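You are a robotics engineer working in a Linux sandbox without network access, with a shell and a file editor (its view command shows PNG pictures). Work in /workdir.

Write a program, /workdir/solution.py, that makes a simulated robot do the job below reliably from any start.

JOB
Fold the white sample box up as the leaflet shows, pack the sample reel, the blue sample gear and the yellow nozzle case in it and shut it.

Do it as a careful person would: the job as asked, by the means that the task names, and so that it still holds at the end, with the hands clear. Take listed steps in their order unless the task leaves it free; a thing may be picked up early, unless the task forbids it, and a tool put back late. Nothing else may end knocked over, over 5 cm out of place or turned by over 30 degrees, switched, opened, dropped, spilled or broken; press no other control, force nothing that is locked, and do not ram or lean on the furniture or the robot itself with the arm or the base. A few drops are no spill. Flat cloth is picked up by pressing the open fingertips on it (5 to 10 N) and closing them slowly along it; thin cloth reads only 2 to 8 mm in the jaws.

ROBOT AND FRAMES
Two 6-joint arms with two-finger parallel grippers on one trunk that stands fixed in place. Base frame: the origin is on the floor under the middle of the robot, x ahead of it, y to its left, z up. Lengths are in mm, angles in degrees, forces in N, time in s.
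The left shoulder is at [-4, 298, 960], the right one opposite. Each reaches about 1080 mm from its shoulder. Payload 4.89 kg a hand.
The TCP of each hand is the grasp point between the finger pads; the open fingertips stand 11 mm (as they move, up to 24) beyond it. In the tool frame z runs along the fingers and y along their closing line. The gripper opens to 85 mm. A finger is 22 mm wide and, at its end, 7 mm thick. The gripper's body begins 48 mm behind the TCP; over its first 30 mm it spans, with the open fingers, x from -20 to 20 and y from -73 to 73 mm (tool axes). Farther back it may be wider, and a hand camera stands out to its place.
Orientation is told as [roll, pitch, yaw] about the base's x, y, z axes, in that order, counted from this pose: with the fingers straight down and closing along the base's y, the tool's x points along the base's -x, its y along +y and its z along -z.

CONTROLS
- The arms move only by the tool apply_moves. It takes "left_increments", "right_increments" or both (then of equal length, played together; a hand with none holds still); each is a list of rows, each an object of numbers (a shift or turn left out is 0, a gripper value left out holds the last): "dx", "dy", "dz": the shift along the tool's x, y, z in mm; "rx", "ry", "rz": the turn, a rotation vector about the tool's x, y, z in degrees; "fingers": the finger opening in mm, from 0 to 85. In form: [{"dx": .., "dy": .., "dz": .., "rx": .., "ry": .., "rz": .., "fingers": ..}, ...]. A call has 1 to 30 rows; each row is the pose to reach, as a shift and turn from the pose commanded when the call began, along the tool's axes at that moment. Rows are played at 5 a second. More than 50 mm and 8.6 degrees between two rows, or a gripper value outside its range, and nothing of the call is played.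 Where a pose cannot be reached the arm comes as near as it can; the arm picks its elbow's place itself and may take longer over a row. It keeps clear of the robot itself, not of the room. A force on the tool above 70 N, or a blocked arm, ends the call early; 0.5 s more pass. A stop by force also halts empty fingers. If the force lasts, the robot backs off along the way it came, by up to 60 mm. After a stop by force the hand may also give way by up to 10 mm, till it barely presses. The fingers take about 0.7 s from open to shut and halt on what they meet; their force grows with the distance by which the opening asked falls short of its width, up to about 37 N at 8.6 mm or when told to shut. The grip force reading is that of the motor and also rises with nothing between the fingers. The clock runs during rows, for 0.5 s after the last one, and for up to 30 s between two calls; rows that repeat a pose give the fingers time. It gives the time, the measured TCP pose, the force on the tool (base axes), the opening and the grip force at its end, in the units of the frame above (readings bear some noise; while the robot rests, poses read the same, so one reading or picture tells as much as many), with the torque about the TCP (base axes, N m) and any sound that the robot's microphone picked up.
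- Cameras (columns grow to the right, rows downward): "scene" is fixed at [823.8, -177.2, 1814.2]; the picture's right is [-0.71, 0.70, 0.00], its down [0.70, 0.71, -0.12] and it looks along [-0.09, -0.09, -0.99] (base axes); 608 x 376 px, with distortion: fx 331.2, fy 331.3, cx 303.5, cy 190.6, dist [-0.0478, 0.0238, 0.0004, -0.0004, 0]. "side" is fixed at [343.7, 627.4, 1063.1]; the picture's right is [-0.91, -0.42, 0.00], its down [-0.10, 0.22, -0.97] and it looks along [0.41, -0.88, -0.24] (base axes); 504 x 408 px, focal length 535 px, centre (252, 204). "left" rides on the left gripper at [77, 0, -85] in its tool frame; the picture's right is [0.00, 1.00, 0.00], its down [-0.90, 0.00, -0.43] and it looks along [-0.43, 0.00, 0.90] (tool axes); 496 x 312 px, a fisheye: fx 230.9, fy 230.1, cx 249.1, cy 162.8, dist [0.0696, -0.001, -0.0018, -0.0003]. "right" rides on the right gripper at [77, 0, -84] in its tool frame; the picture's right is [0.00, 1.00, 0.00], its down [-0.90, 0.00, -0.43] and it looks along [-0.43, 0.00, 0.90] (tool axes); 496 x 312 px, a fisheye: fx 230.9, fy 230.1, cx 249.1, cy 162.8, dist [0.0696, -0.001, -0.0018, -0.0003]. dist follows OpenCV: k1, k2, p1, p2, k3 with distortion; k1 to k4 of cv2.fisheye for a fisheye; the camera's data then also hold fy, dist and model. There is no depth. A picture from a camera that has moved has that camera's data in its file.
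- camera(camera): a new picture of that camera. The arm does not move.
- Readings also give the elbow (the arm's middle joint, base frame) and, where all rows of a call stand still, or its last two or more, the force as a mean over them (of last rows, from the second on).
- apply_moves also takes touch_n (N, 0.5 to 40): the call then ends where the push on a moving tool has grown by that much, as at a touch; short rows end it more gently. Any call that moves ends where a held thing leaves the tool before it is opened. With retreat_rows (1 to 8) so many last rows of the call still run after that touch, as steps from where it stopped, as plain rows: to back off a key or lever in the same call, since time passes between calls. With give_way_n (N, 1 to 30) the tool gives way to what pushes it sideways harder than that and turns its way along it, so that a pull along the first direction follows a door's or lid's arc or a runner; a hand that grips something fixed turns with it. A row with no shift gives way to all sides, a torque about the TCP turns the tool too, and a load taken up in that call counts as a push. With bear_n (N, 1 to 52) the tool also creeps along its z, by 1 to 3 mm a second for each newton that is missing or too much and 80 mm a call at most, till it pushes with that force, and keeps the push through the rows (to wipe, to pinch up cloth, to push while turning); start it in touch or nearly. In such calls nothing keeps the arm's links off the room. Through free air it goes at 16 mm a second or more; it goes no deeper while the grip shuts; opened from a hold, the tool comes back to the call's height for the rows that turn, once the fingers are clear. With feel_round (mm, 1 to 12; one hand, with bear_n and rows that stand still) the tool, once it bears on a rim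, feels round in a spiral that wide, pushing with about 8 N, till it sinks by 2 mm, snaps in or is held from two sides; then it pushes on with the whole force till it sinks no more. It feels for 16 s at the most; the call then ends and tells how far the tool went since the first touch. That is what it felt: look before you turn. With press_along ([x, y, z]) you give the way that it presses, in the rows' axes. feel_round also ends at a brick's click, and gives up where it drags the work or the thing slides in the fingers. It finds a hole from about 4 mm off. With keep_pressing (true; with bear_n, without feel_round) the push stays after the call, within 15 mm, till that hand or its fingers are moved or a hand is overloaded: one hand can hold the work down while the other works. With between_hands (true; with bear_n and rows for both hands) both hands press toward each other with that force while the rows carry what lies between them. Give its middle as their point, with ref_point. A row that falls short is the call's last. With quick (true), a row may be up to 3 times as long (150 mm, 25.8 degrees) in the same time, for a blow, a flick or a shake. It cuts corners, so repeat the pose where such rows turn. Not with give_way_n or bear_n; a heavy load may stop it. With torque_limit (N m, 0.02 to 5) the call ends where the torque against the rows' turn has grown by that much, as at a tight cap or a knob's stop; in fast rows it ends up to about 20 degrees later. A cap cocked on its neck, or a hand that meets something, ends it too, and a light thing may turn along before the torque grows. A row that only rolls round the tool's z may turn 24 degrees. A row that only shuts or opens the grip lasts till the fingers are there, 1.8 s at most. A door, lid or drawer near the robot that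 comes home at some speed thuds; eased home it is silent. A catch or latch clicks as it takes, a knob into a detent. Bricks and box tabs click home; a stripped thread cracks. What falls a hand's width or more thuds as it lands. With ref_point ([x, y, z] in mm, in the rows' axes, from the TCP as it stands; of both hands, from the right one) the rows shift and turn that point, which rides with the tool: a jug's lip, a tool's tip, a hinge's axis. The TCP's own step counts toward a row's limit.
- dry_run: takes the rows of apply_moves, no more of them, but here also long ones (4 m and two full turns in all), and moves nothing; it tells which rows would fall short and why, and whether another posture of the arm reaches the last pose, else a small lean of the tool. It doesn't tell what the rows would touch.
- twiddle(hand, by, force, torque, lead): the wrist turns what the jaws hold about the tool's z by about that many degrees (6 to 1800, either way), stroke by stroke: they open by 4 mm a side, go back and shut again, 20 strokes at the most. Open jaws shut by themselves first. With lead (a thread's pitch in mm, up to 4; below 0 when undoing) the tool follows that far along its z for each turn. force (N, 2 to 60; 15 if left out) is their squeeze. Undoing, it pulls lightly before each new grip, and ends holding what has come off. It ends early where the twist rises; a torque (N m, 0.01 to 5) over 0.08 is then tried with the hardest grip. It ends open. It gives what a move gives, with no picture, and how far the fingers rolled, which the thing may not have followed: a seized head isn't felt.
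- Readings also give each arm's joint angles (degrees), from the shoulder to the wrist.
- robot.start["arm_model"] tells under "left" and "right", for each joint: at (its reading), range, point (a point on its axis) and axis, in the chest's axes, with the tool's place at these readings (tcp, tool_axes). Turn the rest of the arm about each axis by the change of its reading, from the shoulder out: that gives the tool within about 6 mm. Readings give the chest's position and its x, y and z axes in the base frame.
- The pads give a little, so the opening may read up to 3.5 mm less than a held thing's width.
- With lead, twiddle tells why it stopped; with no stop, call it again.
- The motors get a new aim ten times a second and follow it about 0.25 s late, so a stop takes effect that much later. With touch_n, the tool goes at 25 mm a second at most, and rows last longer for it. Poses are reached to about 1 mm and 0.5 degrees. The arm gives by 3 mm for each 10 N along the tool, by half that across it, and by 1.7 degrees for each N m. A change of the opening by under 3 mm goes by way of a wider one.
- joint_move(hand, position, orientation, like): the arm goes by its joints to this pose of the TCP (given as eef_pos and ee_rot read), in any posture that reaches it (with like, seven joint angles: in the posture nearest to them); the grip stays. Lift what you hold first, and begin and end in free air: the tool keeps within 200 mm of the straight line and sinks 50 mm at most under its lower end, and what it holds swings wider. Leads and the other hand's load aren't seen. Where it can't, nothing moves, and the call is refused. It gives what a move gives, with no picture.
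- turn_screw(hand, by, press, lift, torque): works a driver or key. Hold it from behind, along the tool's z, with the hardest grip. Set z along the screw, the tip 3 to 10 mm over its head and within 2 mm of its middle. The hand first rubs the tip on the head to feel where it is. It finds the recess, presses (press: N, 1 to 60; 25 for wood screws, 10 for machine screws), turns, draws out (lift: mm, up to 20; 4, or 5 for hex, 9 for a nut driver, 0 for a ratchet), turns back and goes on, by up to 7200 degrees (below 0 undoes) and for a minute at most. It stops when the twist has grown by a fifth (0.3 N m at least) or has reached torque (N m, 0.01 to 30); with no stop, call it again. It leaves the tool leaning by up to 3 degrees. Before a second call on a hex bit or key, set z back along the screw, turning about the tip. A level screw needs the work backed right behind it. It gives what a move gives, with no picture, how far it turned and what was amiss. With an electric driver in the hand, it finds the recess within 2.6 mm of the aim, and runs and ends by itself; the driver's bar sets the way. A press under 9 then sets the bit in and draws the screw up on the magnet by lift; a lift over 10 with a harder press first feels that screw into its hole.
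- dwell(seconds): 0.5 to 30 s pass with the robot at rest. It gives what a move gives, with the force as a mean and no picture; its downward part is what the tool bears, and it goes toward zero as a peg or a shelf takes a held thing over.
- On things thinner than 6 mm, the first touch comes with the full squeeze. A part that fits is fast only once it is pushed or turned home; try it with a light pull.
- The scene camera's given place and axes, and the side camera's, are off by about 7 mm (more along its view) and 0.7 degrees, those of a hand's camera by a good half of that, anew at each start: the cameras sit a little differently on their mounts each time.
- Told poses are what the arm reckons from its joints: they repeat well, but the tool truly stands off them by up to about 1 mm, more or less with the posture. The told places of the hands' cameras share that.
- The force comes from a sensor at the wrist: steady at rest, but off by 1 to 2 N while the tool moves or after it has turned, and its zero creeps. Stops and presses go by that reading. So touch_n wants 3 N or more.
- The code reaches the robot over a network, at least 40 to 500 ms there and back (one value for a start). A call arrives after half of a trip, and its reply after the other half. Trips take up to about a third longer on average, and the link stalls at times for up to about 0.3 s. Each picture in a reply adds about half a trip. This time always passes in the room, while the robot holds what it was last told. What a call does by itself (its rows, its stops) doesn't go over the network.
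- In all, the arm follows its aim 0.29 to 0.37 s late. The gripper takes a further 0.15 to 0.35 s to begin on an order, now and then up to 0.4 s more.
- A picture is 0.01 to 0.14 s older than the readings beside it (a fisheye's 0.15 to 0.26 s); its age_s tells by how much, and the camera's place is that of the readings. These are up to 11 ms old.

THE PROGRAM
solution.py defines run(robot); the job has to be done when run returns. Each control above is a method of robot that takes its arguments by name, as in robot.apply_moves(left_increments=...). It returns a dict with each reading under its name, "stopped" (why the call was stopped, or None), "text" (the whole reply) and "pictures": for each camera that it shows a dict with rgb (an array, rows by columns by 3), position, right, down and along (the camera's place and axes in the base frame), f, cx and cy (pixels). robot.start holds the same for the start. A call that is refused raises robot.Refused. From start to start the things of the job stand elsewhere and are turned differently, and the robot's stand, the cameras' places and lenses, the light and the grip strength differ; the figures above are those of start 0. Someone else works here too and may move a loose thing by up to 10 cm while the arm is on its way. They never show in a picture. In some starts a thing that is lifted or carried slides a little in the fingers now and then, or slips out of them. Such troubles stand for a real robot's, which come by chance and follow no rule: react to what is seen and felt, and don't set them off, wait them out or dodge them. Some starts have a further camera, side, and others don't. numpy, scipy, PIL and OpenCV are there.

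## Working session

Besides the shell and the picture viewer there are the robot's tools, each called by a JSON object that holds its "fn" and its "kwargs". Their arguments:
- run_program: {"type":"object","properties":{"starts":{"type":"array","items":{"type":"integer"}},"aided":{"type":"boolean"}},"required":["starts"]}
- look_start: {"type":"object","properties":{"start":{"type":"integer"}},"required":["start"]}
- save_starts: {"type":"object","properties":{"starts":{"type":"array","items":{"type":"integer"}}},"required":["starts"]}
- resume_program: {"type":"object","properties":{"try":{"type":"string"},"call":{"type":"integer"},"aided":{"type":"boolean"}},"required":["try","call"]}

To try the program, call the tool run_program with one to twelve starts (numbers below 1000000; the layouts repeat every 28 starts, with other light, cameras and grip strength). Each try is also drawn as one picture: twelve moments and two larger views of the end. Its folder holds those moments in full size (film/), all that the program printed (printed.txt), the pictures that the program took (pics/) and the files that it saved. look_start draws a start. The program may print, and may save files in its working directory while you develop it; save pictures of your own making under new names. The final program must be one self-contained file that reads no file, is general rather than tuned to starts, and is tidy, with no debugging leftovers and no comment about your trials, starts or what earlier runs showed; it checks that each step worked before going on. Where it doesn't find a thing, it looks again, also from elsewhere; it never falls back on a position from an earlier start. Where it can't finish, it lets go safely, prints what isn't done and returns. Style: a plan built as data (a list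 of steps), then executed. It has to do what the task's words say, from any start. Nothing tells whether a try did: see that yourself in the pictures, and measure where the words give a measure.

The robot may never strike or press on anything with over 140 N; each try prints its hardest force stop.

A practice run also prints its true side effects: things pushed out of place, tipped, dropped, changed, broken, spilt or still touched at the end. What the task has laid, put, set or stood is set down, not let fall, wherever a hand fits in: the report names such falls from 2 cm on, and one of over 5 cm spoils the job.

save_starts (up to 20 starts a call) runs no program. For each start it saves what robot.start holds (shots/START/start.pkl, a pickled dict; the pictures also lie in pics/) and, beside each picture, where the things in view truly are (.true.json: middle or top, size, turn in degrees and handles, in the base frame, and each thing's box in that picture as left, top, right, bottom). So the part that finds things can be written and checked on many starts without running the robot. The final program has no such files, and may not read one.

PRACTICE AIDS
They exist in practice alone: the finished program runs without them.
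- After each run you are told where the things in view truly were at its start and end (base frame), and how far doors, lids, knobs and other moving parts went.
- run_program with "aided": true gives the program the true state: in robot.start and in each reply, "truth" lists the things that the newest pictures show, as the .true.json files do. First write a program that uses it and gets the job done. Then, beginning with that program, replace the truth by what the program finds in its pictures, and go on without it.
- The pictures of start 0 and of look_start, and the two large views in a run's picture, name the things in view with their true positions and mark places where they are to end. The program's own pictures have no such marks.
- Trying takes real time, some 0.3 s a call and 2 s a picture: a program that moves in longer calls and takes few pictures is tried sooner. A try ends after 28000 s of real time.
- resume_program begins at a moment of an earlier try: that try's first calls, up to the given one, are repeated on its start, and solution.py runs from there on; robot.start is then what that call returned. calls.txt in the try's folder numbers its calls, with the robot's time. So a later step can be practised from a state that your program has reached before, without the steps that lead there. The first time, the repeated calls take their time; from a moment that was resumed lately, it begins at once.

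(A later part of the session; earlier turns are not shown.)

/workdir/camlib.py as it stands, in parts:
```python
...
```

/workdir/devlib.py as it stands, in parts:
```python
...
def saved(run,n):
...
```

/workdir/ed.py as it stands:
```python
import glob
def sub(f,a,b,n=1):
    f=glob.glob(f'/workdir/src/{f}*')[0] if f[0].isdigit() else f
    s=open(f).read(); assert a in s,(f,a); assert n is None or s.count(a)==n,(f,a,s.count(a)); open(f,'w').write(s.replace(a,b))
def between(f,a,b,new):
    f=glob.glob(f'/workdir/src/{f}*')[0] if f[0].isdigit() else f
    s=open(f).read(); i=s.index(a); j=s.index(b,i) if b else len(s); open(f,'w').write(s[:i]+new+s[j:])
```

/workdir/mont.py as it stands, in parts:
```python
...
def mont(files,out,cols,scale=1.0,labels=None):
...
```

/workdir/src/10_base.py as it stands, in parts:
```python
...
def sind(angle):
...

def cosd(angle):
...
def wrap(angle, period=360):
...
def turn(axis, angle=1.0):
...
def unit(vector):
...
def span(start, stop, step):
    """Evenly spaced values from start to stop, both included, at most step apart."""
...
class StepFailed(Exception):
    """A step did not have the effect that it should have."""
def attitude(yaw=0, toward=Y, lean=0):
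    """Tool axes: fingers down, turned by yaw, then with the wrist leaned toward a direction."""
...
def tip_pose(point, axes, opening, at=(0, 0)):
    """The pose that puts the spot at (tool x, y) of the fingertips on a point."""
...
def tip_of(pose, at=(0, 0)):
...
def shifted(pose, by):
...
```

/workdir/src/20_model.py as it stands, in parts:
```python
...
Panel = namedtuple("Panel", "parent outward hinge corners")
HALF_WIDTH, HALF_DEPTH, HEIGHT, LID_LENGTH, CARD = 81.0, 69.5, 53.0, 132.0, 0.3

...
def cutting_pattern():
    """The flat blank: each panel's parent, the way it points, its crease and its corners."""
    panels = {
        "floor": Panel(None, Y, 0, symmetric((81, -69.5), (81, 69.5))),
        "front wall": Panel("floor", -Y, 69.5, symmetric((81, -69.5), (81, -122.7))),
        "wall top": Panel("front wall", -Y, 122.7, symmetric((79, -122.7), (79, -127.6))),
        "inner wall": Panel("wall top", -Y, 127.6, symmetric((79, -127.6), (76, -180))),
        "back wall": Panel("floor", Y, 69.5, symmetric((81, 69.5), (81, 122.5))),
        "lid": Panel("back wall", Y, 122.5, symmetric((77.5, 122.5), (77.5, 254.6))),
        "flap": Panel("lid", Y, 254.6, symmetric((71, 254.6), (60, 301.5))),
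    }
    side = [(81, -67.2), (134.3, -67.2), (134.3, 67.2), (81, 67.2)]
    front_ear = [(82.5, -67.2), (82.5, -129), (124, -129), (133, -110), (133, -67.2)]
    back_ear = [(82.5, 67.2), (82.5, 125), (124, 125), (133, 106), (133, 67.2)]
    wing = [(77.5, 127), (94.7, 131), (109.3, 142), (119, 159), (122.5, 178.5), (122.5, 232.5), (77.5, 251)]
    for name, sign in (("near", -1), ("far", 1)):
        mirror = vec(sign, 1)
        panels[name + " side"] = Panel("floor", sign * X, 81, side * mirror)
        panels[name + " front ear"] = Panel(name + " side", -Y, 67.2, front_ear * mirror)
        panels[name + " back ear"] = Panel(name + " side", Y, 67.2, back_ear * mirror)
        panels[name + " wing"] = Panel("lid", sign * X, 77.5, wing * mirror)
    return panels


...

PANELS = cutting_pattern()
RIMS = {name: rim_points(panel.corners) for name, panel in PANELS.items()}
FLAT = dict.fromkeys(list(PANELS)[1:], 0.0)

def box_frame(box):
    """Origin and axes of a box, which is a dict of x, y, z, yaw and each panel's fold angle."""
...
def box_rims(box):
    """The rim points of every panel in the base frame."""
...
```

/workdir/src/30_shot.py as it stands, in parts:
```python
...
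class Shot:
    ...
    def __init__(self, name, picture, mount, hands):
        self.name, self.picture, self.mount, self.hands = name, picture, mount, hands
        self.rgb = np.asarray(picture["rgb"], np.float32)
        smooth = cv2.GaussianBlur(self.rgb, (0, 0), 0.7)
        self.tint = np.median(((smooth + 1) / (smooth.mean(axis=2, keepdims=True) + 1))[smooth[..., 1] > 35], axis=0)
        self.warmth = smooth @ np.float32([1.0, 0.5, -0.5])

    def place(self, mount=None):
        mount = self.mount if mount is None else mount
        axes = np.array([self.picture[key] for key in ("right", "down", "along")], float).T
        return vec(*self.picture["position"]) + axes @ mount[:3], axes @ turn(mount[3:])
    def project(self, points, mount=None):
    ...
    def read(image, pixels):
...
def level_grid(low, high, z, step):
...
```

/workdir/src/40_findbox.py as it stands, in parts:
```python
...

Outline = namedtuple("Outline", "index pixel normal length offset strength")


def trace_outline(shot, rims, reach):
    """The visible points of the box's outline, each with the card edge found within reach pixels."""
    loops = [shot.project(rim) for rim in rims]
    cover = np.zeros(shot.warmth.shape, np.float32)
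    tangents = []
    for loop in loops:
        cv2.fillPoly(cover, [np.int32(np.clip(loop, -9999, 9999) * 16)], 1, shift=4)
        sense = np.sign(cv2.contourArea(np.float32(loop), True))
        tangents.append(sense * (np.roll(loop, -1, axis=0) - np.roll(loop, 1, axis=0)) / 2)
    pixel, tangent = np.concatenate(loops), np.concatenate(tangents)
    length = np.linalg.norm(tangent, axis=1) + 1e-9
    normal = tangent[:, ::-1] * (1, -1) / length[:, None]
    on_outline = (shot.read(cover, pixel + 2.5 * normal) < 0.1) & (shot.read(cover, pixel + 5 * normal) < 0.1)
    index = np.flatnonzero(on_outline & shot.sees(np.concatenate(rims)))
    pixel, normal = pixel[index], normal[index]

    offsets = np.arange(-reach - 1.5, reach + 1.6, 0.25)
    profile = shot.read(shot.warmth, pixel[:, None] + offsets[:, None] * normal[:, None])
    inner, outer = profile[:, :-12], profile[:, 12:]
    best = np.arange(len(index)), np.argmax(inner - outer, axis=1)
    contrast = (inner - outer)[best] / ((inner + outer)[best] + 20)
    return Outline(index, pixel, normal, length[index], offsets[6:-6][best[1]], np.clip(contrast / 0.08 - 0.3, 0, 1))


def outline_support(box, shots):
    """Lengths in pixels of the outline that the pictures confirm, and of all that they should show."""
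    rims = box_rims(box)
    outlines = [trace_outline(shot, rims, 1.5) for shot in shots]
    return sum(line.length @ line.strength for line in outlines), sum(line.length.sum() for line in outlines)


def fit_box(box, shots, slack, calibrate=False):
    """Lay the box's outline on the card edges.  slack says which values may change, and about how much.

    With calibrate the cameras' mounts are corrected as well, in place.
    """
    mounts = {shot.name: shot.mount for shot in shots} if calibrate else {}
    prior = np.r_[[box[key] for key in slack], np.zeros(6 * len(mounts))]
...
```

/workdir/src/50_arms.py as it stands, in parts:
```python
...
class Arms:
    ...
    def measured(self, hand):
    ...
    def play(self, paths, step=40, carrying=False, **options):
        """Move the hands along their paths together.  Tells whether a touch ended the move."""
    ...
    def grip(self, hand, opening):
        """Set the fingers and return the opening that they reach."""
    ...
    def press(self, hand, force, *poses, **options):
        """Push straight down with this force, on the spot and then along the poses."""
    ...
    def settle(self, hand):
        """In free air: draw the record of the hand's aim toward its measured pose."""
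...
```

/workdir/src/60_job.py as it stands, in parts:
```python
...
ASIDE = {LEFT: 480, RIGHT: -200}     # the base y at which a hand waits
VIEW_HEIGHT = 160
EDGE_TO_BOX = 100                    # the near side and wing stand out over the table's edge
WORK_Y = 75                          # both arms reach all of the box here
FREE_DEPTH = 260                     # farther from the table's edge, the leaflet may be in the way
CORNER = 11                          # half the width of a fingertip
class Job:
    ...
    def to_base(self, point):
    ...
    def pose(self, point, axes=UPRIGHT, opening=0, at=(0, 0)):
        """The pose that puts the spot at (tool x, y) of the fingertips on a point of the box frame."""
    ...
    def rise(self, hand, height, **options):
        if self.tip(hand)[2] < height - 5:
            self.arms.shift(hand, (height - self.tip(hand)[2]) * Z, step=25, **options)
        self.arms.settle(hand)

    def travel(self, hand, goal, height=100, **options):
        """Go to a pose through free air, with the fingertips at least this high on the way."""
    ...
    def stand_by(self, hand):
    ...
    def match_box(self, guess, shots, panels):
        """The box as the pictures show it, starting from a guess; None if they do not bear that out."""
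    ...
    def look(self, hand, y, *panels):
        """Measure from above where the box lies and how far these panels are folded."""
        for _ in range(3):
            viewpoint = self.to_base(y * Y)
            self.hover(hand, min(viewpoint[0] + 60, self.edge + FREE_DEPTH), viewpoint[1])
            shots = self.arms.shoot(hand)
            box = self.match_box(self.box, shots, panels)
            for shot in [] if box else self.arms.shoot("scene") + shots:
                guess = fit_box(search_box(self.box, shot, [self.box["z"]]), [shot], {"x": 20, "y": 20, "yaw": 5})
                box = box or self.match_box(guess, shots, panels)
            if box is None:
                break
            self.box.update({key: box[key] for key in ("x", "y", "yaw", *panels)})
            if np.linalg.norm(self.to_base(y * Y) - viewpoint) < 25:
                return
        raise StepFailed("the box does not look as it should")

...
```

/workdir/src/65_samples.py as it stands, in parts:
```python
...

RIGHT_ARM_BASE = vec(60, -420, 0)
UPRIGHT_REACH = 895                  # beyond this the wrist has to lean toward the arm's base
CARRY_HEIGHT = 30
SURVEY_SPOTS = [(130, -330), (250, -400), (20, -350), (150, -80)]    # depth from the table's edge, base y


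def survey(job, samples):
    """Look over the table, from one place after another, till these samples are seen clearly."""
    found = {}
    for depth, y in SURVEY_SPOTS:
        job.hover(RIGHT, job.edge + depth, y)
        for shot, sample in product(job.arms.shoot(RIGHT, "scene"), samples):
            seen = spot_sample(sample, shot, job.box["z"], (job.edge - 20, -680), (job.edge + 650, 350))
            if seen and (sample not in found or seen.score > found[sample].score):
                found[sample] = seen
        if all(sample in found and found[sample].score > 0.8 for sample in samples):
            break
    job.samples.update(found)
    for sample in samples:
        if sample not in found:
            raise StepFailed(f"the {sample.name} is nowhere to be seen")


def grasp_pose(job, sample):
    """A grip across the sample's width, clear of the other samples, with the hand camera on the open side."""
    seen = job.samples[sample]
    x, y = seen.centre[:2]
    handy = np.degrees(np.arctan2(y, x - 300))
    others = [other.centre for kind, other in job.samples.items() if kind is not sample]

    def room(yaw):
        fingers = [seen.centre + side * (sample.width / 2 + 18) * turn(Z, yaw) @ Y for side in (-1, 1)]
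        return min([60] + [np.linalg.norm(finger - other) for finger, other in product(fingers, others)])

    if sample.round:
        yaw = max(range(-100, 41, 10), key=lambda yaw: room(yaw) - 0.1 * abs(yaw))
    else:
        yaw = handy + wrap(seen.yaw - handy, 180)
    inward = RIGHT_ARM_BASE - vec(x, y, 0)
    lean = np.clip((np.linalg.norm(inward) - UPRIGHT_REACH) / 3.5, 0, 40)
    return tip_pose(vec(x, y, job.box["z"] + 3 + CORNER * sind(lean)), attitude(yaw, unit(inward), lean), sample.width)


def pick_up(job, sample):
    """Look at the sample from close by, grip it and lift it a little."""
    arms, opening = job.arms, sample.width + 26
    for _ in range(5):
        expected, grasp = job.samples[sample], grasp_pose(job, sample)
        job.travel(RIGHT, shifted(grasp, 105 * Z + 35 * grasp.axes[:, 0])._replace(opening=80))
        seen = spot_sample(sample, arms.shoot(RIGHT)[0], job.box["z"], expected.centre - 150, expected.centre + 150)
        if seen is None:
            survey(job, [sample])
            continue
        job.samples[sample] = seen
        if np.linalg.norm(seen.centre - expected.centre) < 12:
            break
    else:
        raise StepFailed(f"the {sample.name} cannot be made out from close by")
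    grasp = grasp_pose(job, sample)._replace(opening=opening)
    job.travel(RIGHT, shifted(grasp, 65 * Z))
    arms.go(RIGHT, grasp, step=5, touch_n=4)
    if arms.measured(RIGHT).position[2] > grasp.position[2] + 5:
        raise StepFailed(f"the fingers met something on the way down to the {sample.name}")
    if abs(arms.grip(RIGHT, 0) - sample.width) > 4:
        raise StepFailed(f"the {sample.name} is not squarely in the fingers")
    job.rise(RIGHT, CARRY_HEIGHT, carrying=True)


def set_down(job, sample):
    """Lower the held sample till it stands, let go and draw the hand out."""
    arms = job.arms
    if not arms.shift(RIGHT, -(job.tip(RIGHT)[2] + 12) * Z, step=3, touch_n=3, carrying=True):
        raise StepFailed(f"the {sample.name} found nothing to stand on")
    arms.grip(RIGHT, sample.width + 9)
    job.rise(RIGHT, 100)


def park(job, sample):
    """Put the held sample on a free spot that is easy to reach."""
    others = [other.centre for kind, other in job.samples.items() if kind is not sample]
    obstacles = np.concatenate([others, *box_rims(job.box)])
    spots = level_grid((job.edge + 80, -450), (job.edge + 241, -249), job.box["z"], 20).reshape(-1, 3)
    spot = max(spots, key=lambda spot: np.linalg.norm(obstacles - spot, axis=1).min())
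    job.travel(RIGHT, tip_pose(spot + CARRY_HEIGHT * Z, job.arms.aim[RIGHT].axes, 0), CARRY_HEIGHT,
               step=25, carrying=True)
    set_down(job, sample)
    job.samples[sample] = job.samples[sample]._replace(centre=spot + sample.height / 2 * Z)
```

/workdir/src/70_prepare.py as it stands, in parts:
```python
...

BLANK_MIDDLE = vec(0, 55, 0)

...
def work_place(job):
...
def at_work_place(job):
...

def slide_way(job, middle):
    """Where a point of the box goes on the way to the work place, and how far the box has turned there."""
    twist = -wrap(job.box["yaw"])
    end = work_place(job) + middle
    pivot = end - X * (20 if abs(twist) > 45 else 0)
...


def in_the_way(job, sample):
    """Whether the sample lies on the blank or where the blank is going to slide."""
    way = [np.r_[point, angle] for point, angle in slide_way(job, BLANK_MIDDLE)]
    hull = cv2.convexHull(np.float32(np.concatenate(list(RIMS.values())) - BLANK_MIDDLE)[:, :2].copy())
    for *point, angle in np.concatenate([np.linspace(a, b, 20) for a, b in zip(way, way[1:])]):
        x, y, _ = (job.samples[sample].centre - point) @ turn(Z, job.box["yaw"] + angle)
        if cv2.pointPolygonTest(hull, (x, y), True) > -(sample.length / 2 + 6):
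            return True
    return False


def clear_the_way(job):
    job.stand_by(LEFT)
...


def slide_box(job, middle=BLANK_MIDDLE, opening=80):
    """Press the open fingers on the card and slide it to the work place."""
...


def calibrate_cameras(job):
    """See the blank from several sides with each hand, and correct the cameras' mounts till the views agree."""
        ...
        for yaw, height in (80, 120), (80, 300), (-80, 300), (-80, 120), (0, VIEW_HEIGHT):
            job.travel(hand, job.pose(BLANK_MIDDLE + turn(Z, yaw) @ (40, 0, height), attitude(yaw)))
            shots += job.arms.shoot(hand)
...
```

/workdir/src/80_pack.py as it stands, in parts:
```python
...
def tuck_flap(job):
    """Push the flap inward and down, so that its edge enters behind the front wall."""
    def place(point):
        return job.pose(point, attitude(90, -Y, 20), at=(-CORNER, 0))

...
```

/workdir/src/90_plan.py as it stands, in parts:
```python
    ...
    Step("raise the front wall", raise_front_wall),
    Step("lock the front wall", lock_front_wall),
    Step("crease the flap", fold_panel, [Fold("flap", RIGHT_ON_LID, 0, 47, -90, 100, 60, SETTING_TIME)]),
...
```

```bash
cd /workdir; W=150 ./lg 031:27 2 2 | grep -v 'slide_box:78'; W=170 ./lg 031:27 12 12 | grep -v square_sides | cut -d' ' -f2,3- | sed 's/roll_inner_wall/roll/;s/lock_front_wall/lock/;s/stopped in row.*held thing.*/LEFT/'; W=170 ./lg 031:27 16 17; grep -h 'leant\|touched' runs/031_start27/log.txt | cut -c1-200
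```

```text
STEP 2 call 13 t=20.5 slide the blank to the work place err x-0.1 y+1.4 z-3.5 yaw+0.3  
 LOOK 17 failed
 [19] slide_box:71 R[0.2,54.4,-4.8]F[-0.7,-0.2,1.6]w79.9 | stopped in row 18 (right hand): TOUCH; the co
 [20] press<slide_box:76 R[-53.4,216.7,-11.7]F[3.0,-3.2,13.2]w81.8 | box[672,16,741,0,0]
 LOOK 26 failed
 LOOK 29 right 715/752 err x-1.3 y-3.5 z+2.4 yaw-0.1 
 [31] slide_box:71 R[0.2,55.0,-10.8]F[-0.2,-0.8,0.7]w80.7 | stopped in row 20 (right hand): TOUCH; the co
 [32] press<slide_box:76 R[-17.9,111.1,-12.2]F[0.4,-4.0,12.3]w82.1 | box[659,48,741,-1,0]
 LOOK 38 right 681/705 err x-1.3 y-3.4 z+2.6 yaw-0.1 
 LOOK 41 right 754/781 err x-1.5 y-3.5 z+2.6 yaw-0.2 
 [43] slide_box:71 R[-0.2,54.8,-11.0]F[-0.4,0.8,1.3]w80.7 | stopped in row 20 (right hand): TOUCH; the co
 [44] press<slide_box:76 R[-4.4,79.2,-11.9]F[1.7,-3.4,11.6]w81.8 | box[655,63,741,-1,0]
 LOOK 50 right 762/771 err x-1.6 y-3.7 z+2.6 yaw+0.0 
12 call 196 t=405.6 lock the front wall  LS=86 RS=86 LF=85 LB=88 RB=90 FW=45 IW=44 RF=84
[205] roll:121<lock:136 R[0.3,-76.1,60.4]F[0.7,-0.5,0.7]w38.1 | LF=90 RF=90 FW=88 WT=4 IW=58
[206] roll:126<lock:136 R[0.1,-74.2,56.2]F[0.5,0.3,2.1]w38.1 | WT=6 IW=69
[207] roll:126<lock:136 R[0.4,-72.6,51.6]F[-0.3,0.3,2.6]w38.1 | WT=9 IW=80
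[208] roll:126<lock:136 R[0.5,-69.9,46.7]F[0.0,-0.8,2.8]w38.1 | FW=90 WT=11 IW=91
[209] roll:126<lock:136 R[0.5,-69.1,41.7]F[-0.8,-0.1,2.9]w38.1 | IW=106
[210] roll:126<lock:136 R[0.5,-70.2,38.7]F[-1.3,0.0,2.4]w38.1 | IW=114
[211] roll:126<lock:136 R[0.6,-55.5,34.5]F[-0.2,-1.1,0.5]w30.7 | WT=8 IW=116
[212] roll:126<lock:136 R[0.2,-57.7,28.2]F[-0.1,0.3,1.7]w26.3 | IW=130
[213] roll:126<lock:136 R[0.2,-59.9,23.8]F[1.4,0.6,0.5]w21.1 | WT=14 IW=136 LEFT
[214] roll:126<lock:136 R[-0.4,-60.1,23.6]F[1.3,0.6,-0.3]w20.7 | LEFT
[215] roll:126<lock:136 R[-0.1,-59.9,22.6]F[-2.0,0.7,2.4]w20.4 |
[216] roll:126<lock:136 R[0.2,-63.8,22.4]F[-0.6,2.8,0.8]w12.9 | WT=36 IW=130
[217] roll:126<lock:136 R[0.3,-66.6,22.2]F[-0.9,1.5,-0.4]w20.4 | WT=39 IW=125
[218] grip<roll:129 R[0.3,-66.8,21.7]F[-0.5,0.8,1.0]w18.9 | IW=126
[219] lock:137 R[-37.4,-67.2,25.8]F[0.3,0.5,0.5]w18.9 | WT=37 IW=130
[220] grip<lock:138 R[-37.9,-67.0,24.8]F[-1.0,0.9,0.6]w6.7 | WT=52 IW=126
[221] let_go<lock:139 L[-2.0,9.5,27.6]F[-0.2,-0.8,-0.3]w0.0 | BW=-2 LID=2
[222] rise<travel L[-2.2,9.4,100.3]F[-0.1,-0.3,-1.0]w0.0 | WT=53
[226] lock:143 L[28.8,-67.2,70.3]F[1.1,0.7,-0.3]w0.0 |
[227] lock:144 L[29.0,-67.0,56.0]F[0.1,0.9,0.8]w0.0 | WT=55 IW=124 BW=-4 box[646,27,743,-1,1] stopped in row 6 (left hand): TOUCH; the comm
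[228] press<lock:145 L[30.1,-65.9,51.9]F[-5.3,6.5,25.1]w0.0 | WT=89 IW=92 BW=-6 box[647,27,745,-1,3] heard: click, click
[229] grip<lock:146 R[-36.6,-68.0,24.6]F[0.8,-4.0,1.2]w8.1 | WT=93 IW=88
[230] grip<lock:147 R[-37.6,-67.4,25.2]F[0.0,-2.2,1.2]w16.3 | WT=97 IW=83 BW=-8 LID=-0 box[654,24,752,-6,9]
[231] wait<lock:148 L[31.8,-68.9,45.9]F[-1.0,-0.6,26.6]w0.0 R[-37.6,-67.4,25.1]F[0.2,-1.5,0.5]w16.3 |
[232] lock:149 L[29.2,-67.0,66.2]F[0.0,0.5,-0.9]w0.0 | BW=-4 LID=3 box[653,22,742,-7,1]
LOOK 239 right 899/957 err x-0.2 y+0.8 z+2.6 yaw-0.3 FW=88(90)
STEP 16 call 289 t=634.9 raise the back wall  LS=90 RS=90 LF=90 LB=87 RB=90 FW=90 BW=-4 LID=3 LW=91 RW=92 FL=60 WT=95 IW=84 RF=90
 [291] let_go<raise_back_wall:172 R[-2.4,138.6,23.0]F[0.3,-0.1,-1.0]w0.0 |
 LOOK 296 right 962/1016 err x-0.3 y-2.7 z+2.6 yaw-0.1 
 [298] raise_back_wall:179 R[0.2,-66.7,27.3]F[-0.3,0.8,0.1]w30.0 |
 [299] grip<raise_back_wall:179 R[0.3,-66.5,27.6]F[-0.1,0.9,0.6]w6.3 | IW=86
 [301] raise_back_wall:182 R[0.0,-76.4,27.4]F[0.5,1.8,-1.2]w6.3 | LID=0 box[652,19,765,-7,19]
 [302] raise_back_wall:183 L[-0.7,224.0,27.9]F[1.7,1.9,2.1]w0.0 |
 [303] raise_back_wall:184 L[0.0,211.5,86.1]F[1.6,2.7,1.4]w0.0 R[0.1,-66.1,28.2]F[-0.1,-0.2,0.0]w6.3 | LID=13 box[653,24,743,-7,1]
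 [304] raise_back_wall:186 L[0.3,60.6,156.1]F[1.8,2.8,1.5]w0.0 | LID=11
 [305] wait<raise_back_wall:187 L[0.4,60.9,156.2]F[2.5,2.4,1.9]w0.0 R[0.1,-66.7,28.2]F[-0.1,0.0,-1.0]w6.3 |
 [306] raise_back_wall:188 L[-0.5,296.9,93.7]F[1.4,1.8,2.0]w0.0 | LID=1 box[653,23,741,-7,0]
 [307] grip<raise_back_wall:189 R[-0.0,-66.6,28.3]F[0.5,1.1,0.0]w30.3 | WT=93
 [309] travel<hover L[-55.5,454.2,161.0]F[0.3,-0.1,-0.1]w0.0 | BW=39
 LOOK 313 right 685/756 err x-10.6 y-1.8 z+2.6 yaw-0.1 BW=48(39)
STEP 17 call 313 t=698.9 pack the reel  
 LOOK 316 right 714/796 err x-9.9 y-1.9 z+2.6 yaw+0.1 
 [321] travel<pick_up:51 R[340.5,-243.6,99.2]F[0.3,0.3,-0.7]w79.9 | leaflet[1093,13,873,-94,0]
 [325] pick_up:63<pack:13 R[375.3,-240.7,2.3]F[0.1,0.2,0.0]w79.9 |
 [326] grip<pick_up:66 R[375.3,-240.8,2.4]F[-0.1,-0.2,-0.1]w53.6 |
 [327] rise<pick_up:68 R[375.3,-240.9,26.1]F[0.1,-0.1,-1.1]w53.6 | reel[993,-262,773,0,0]
 [328] travel<park:86 R[74.3,-265.7,30.4]F[0.4,-0.2,-1.0]w53.6 | reel[691,-250,777,0,0]
 [329] set_down:74<park:88 R[73.6,-265.0,2.2]F[0.0,0.1,0.4]w53.6 | reel[691,-249,749,0,0] stopped in row 12 (right hand): TOUCH; the co
 [330] grip<set_down:76 R[73.6,-265.0,2.2]F[-0.3,0.4,-0.5]w63.3 |
 [336] pick_up:63<pack:16 R[72.6,-265.1,-1.2]F[-0.2,0.2,0.8]w80.3 |
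 [337] grip<pick_up:66 R[72.5,-265.1,-0.9]F[0.0,-0.1,0.7]w53.3 |
 [338] rise<pick_up:68 R[72.3,-264.8,26.1]F[-0.3,-0.3,-0.9]w53.3 | reel[690,-249,776,0,0]
 [339] travel<pack:17 R[-11.2,-129.8,30.0]F[1.9,-2.1,1.8]w53.3 | reel[625,-103,780,0,0]
```

```bash
cd /workdir
cat > t7.py <<'E'
from devlib import *
ims=[]
for r,n in (('030',99),('031:27',153),('031:27',196),('031:27',289),('031:27',313)):
    d=saved(r,n); s=d['shots'][0]; c=cv2.GaussianBlur(s.rgb,(0,0),.8)+12; L=np.log(c)
    w=(L[...,0]+L[...,1])/2-L[...,2]
    ims+=[np.uint8(s.rgb[...,::-1]),cv2.cvtColor(np.uint8((128+(w-np.median(w))*500).clip(0,255)),8),cv2.cvtColor(np.uint8((100+(L[...,1]-np.median(L[...,1])+5*(w-np.median(w)))*70).clip(0,255)),8)]
mont([i[:260] for i in ims],'v/a.png',3,1)
E
python t7.py
```

```text
(no output)
```

View /workdir/v/a.png

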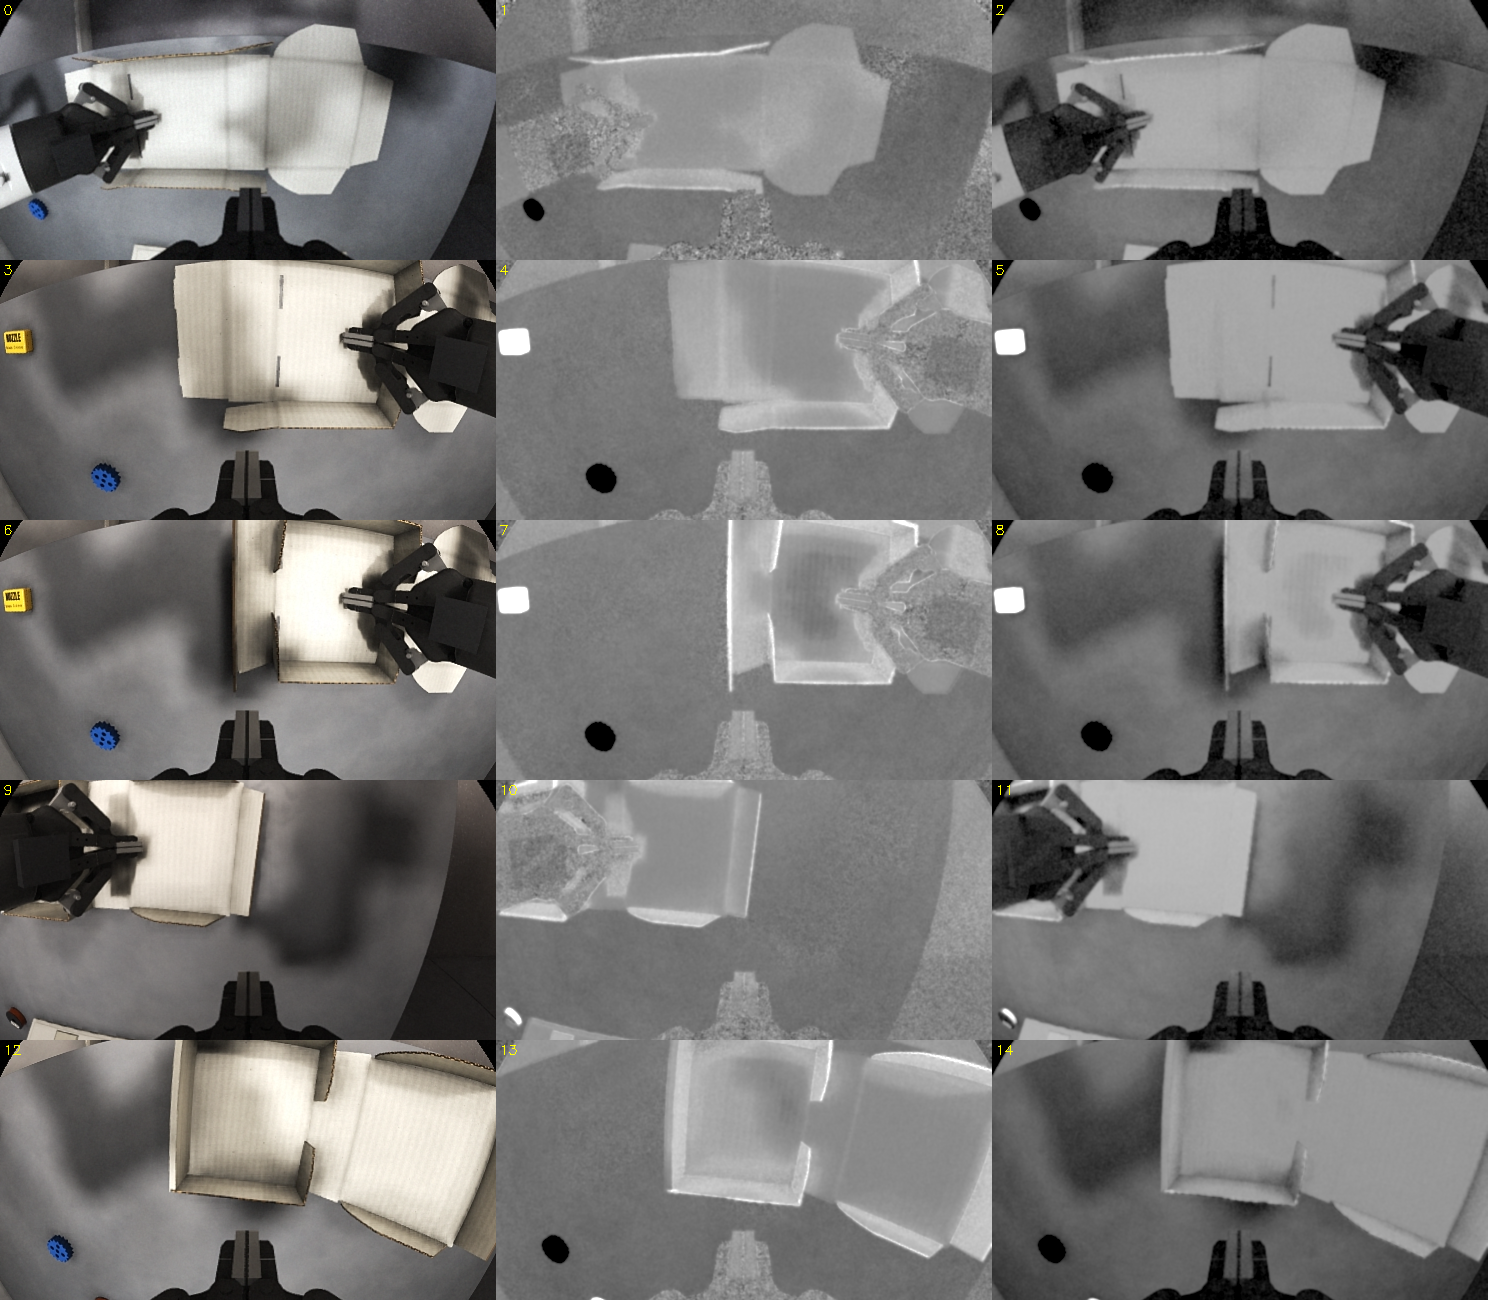

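```bash
cd /workdir; python - <<'E'
from ed import *
sub('20',"wing = [(77.5, 127), (94.7, 131), (109.3, 142), (119, 159), (122.5, 178.5), (122.5, 232.5), (77.5, 251)]","wing = [(77.5, 127), (95, 132.5), (110, 144), (120.5, 160), (124.3, 178.5), (124.3, 232.5), (77.5, 251)]")
sub('20',"132.0, 0.3","132.0, 1.5")
sub('20',"PANELS = cutting_pattern()\n",'''def is_cut(name, point):
    """Whether a point of a panel's rim lies on a cut edge rather than beside another panel."""
    return all(cv2.pointPolygonTest(np.float32(panel.corners), tuple(point[:2]), True) < -3
               for other, panel in PANELS.items() if other != name)


PANELS = cutting_pattern()
''')
sub('20',"FLAT = dict","CUT = np.array([is_cut(name, point) for name, rim in RIMS.items() for point in rim])\nFLAT = dict")
between('30',"        smooth = cv2","    def place",'''        smooth = cv2.GaussianBlur(self.rgb, (0, 0), 0.7)
        self.tint = np.median(((smooth + 1) / (smooth.mean(axis=2, keepdims=True) + 1))[smooth[..., 1] > 35], axis=0)
        logarithm = np.log(smooth / self.tint + 15)
        self.warmth = cv2.GaussianBlur(logarithm @ np.float32([0.5, 0.5, -1]), (0, 0), 0.6)    # cut edges are brown
        self.cardness = logarithm[..., 1] + 4 * self.warmth    # card is bright, or warm where it is in shade

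''')
between('40',"Outline = namedtuple","def outline_support",'''Outline = namedtuple("Outline", "index pixel normal length offset strength")


def visible_edges(shot, rims):
    """Pixels and tangents of all rim points; which are on the silhouette; which show the camera a cut edge."""
    camera, points = shot.place()[0], np.concatenate(rims)
    pixels = shot.project(points)
    columns, rows = np.int32(np.clip(pixels.round(), 0, np.array(shot.warmth.shape[::-1]) - 1)).T
    cover, visible = np.zeros(shot.warmth.shape, np.uint8), shot.read(shot.clear, pixels) > 0.99
    tangents, facing = [], []
    for rim, loop in zip(rims, np.split(pixels, np.cumsum([len(rim) for rim in rims]))):
        shape = cv2.fillPoly(np.zeros_like(cover), [np.int32(np.clip(loop, -9999, 9999) * 16)], 1, shift=4)
        cover |= shape
        middle = rim.mean(axis=0)
        face = unit(np.cross(rim[0] - middle, rim[1] - middle))
        side = np.sign((camera - middle) @ face)
        visible &= (shape[rows, columns] == 0) | (side * (points - middle) @ face > -0.5)
        tangents.append(side * (np.roll(loop, 1, axis=0) - np.roll(loop, -1, axis=0)) / 2)
        outward, rays = np.cross(np.roll(rim, -1, axis=0) - rim, face), camera - rim
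        facing.append((outward * rays).sum(axis=1)
                      > 0.7 * np.linalg.norm(outward, axis=1) * np.linalg.norm(rays, axis=1))
    tangents = np.concatenate(tangents)
    lengths = np.linalg.norm(tangents, axis=1) + 1e-9
    normals = tangents[:, ::-1] * (1, -1) / lengths[:, None]
    near_enough = shot.picture["f"] * CARD > 0.8 * np.linalg.norm(points - camera, axis=1)
    cut = visible & CUT & np.concatenate(facing) & near_enough
    beside = [shot.read(np.float32(cover), pixels + offset * normals) for offset in (-2.5, 2.5, 5)]
    silhouette = visible & ~cut & (beside[0] > 0.9) & (beside[1] + beside[2] < 0.1)
    return pixels, normals, lengths, silhouette, cut


def trace_outline(shot, rims, reach):
    """The visible points of the box's edges, each with the edge that the picture has within reach pixels."""
    pixels, normals, lengths, silhouette, cut = visible_edges(shot, rims)
    index = np.flatnonzero(silhouette | cut)
    offsets = np.arange(-reach - 3, reach + 3.1, 0.25)
    across = pixels[index, None] + offsets[:, None] * normals[index, None]
    cardness, warmth = shot.read(shot.cardness, across), shot.read(shot.warmth, across)
    step = cardness[:, 8:-16] - cardness[:, 16:-8]
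    ridge = warmth[:, 12:-12] - np.maximum(warmth[:, :-24], warmth[:, 24:])
    evidence = np.where(cut[index, None], ridge / 0.04, step / 0.15)
    return Outline(index, pixels[index], normals[index], lengths[index], offsets[12:-12][evidence.argmax(axis=1)],
                   np.clip(evidence.max(axis=1) - 0.4, 0, 1))


''')
sub('40','"""Pixels and tangents of all rim points; which are on the silhouette; which show the camera a cut edge."""','"""Each rim point\'s pixel, normal and length; which are on the silhouette; which show the camera a cut edge."""')
sub('60',"viewpoint[0] + 60","viewpoint[0] + 15")
sub('60',"VIEW_HEIGHT = 160","VIEW_HEIGHT = 195")
sub('60',"FREE_DEPTH = 260","FREE_DEPTH = 220")
sub('60',"* Z, step=25, **options)","* Z, **{\"step\": 25, **options})")
between('65',"RIGHT_ARM_BASE","def survey",'''RIGHT_ARM_BASE = vec(60, -420, 0)
WRIST_REACH = 890                    # from the arm's base, seen from above
ROOM_Y = -570                        # there may be a wall to the right of this
CARRY_HEIGHT = 30
SURVEY_SPOTS = [(130, -330), (250, -380), (20, -350), (150, -80)]    # depth from the table's edge, base y


''')
between('65',"def grasp_pose","def pick_up",'''def grasp_pose(job, sample):
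    """The most upright grip that is within reach and clear of the wall, the box and the other samples."""
    seen = job.samples[sample]
    others = [other.centre for kind, other in job.samples.items() if kind is not sample]
    walls = np.concatenate(box_rims(job.box))
    walls = walls[walls[:, 2] > job.box["z"] + 15]
    handy = np.degrees(np.arctan2(seen.centre[1], seen.centre[0] - 300))
    room = min(ROOM_Y, seen.centre[1] - 75)

    def awkwardness(grip):
        (yaw, width), lean = grip
        axes = turn(Z, yaw) @ attitude(0, X, lean)
        wrist, camera = seen.centre - 266 * axes[:, 2], seen.centre + axes @ (85, 0, -120)
        forearm_y = 0.82 * seen.centre[1] - 246 + 0.82 * (wrist - seen.centre)[1]
        excess = [np.linalg.norm((wrist - RIGHT_ARM_BASE)[:2]) - WRIST_REACH, room - forearm_y, room + 30 - camera[1]]
        for side in (-1, 1):
            finger = seen.centre + side * (width / 2 + 18) * axes[:, 1]
            excess += [room + 30 - finger[1]] + [50 - np.linalg.norm(finger - other) for other in others]
            excess += [35 - np.linalg.norm((walls - finger)[:, :2], axis=1).min(initial=99)]
        return (np.maximum(excess, 0).sum() + 0.5 * abs(lean) + 0.04 * abs(yaw - handy)
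                + 3 * (lean != 0 or width != sample.width))

    if sample.round:
        grips = [(yaw, sample.width) for yaw in range(-120, 61, 10)]
    else:
        grips = [(handy + wrap(seen.yaw + quarter - handy, 180), width)
                 for quarter, width in ((0, sample.width), (90, sample.length))]
    (yaw, width), lean = min(product(grips, range(-36, 37, 3)), key=awkwardness)
    lowest = vec(*seen.centre[:2], job.box["z"] + 4 + CORNER * sind(abs(lean)))
    return tip_pose(lowest, turn(Z, yaw) @ attitude(0, X, lean), width)


''')
sub('65','"""Look at the sample from close by, grip it and lift it a little."""\n    arms, opening = job.arms, sample.width + 26','"""Look at the sample from close by, grip it and lift it a little.  Returns the grip."""\n    arms = job.arms')
sub('65',"""    grasp = grasp_pose(job, sample)._replace(opening=opening)
    job.travel(RIGHT, shifted(grasp, 65 * Z))
    arms.go(RIGHT, grasp, step=5, touch_n=4)
""","""    grasp = grasp_pose(job, sample)
    astride = grasp._replace(opening=grasp.opening + 26)
    job.travel(RIGHT, shifted(astride, 65 * Z))
    arms.go(RIGHT, astride, step=5, touch_n=4)
""")
sub('65',"0) - sample.width) > 4","0) - grasp.opening) > 4")
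sub('65',"    job.rise(RIGHT, CARRY_HEIGHT, carrying=True)\n","    job.rise(RIGHT, CARRY_HEIGHT, carrying=True)\n    return grasp\n")
sub('65',"arms.grip(RIGHT, sample.width + 9)","arms.grip(RIGHT, arms.measured(RIGHT).opening + 9)")
sub('65',"""    obstacles = np.concatenate([others, *box_rims(job.box)])
    spots = level_grid((job.edge + 80, -450), (job.edge + 241, -249), job.box["z"], 20).reshape(-1, 3)""","""    obstacles = np.vstack(others + box_rims(job.box))
    spots = level_grid((job.edge + 60, -390), (job.edge + FREE_DEPTH + 1, -240), job.box["z"], 10).reshape(-1, 3)""")
sub('80',"""    pick_up(job, sample)
    if job.arms.aim[RIGHT].axes[2, 2] > -cosd(3):""","""    grasp = pick_up(job, sample)
    if grasp.axes[2, 2] > -cosd(1) or grasp.opening != sample.width:""")
between('70',"def slide_way","def clear_the_way",'''def in_the_way(job, sample):
    """Whether the sample lies on the blank or where the blank is going to slide."""
    start = np.concatenate(box_rims(job.box))
    end = start + work_place(job) + BLANK_MIDDLE - job.to_base(BLANK_MIDDLE)
    swept = cv2.convexHull(np.float32(np.r_[start, end])[:, :2].copy())
    return cv2.pointPolygonTest(swept, tuple(job.samples[sample].centre[:2]), True) > -(sample.length / 2 + 6)


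''')
between('70',"def slide_box","def calibrate_cameras",'''def drag(job, spots, middle, goal, twist=0.0):
    """Press shut fingers on spots of the card, slide its middle to a goal and turn it about that."""
    arms = job.arms
    for hand, spot in spots.items():
        job.travel(hand, tip_pose(spot + 70 * Z, UPRIGHT, 0))
    for hand in spots:
        if not arms.shift(hand, -95 * Z, step=4, touch_n=3):
            raise StepFailed("the fingers did not reach the card")
    job.box["z"] = np.mean([tip_of(arms.measured(hand))[2] for hand in spots]) - CARD
    shift = (goal - middle) * (1, 1, 0)

    def carried(point, angle):
        return middle + shift + turn(Z, angle) @ (point - middle)

    arms.play({hand: [arms.aim[hand]] * 5 + [Pose(carried(arms.aim[hand].position, angle), attitude(angle), 0)
                                            for angle in span(0, twist, 6)] for hand in spots}, step=15, bear_n=8)
    job.box.update(zip("xy", carried(box_frame(job.box)[0], twist)), yaw=wrap(job.box["yaw"] + twist))
    arms.play({hand: [shifted(arms.aim[hand], 35 * Z)] for hand in spots})
    for hand in spots:
        arms.settle(hand)


def slide_blank(job):
    """Slide the blank to the work place with one hand, and turn it there with both."""
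    for _ in range(10):
        job.stand_by(LEFT)
        job.look(RIGHT, BLANK_MIDDLE[1])
        if job.felt_table and at_work_place(job):
            return
        middle, goal = job.to_base(BLANK_MIDDLE), work_place(job) + BLANK_MIDDLE
        twist = np.clip(-wrap(job.box["yaw"]), -60, 60)
        goal -= X * (20 if abs(twist) == 60 else 0)
        apart = 95 * turn(Z, -twist / 2) @ Y
        if np.linalg.norm(goal - middle) > 60:
            drag(job, {RIGHT: middle}, middle, goal)
        else:
            drag(job, {RIGHT: middle - apart, LEFT: middle + apart}, middle, goal, twist)
            job.felt_table = True
    raise StepFailed("the blank does not follow the fingers")


''')
sub('70',"BLANK_MIDDLE = vec(0, 55, 0)","BLANK_MIDDLE = vec(0, 40, 0)")
sub('70',"    for _ in range(10):\n","    both_touched = False\n    for _ in range(10):\n")
sub('70',"job.felt_table","both_touched",2)
sub('70',"turn(Z, yaw) @ (40, 0, height)","height * Z")
between('75',"    arms.press(LEFT, 28","    job.travel(LEFT, job.pose((60, 120, 110), attitude(-90)))\n    job.stand_by",'''    arms.press(LEFT, 22, keep_pressing=True)
    arms.grip(RIGHT, 0)
    for force in (28, 34):
        if arms.clicks < 2:
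            arms.press(LEFT, force, keep_pressing=True)
    arms.shift(LEFT, 35 * Z)
    arms.grip(RIGHT, 18)
''')
E
cat > t8.py <<'E'
from devlib import *
run=sys.argv[1]; job=Job.__new__(Job)
for a in sys.argv[2:]:
    n,*P=a.split(','); d=saved(run,n); t=d['true']; t0=time.time(); g={**d['box'],'z':741}
    b=job.match_box(g,d['shots'],P)
    print(n,b and (np.round(outline_support(b,d['shots'])),[round(float(b[k]-t[k]),1) for k in('x','y','yaw')],[(round(b[k]),t[k]) for k in P]),round(time.time()-t0,1))
E
python t8.py 030 "86,near side" "99,far side"; python t8.py 031:27 "122,far side" "132,far back ear" "139,near back ear" 153 "160,far front ear" "167,near front ear" "180,inner wall" "196,front wall,inner wall" "239,front wall" "263,flap" "289,far wing" "313,back wall"; ./mk "attempts=1"
```

```text
Traceback (most recent call last):
  File "/workdir/t8.py", line 1, in <module>
    from devlib import *
  File "/workdir/devlib.py", line 2, in <module>
    for f in sorted(glob.glob('/workdir/src/*.py')): exec(compile(open(f).read(),f,'exec'))
                                                     ~~~~^^^^^^^^^^^^^^^^^^^^^^^^^^^^^^^^^^
  File "/workdir/src/90_plan.py", line 9, in <module>
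    Step("slide the blank to the work place", slide_box),
                                              ^^^^^^^^^
NameError: name 'slide_box' is not defined
Traceback (most recent call last):
  File "/workdir/t8.py", line 1, in <module>
    from devlib import *
  File "/workdir/devlib.py", line 2, in <module>
    for f in sorted(glob.glob('/workdir/src/*.py')): exec(compile(open(f).read(),f,'exec'))
                                                     ~~~~^^^^^^^^^^^^^^^^^^^^^^^^^^^^^^^^^^
  File "/workdir/src/90_plan.py", line 9, in <module>
    Step("slide the blank to the work place", slide_box),
                                              ^^^^^^^^^
NameError: name 'slide_box' is not defined
```

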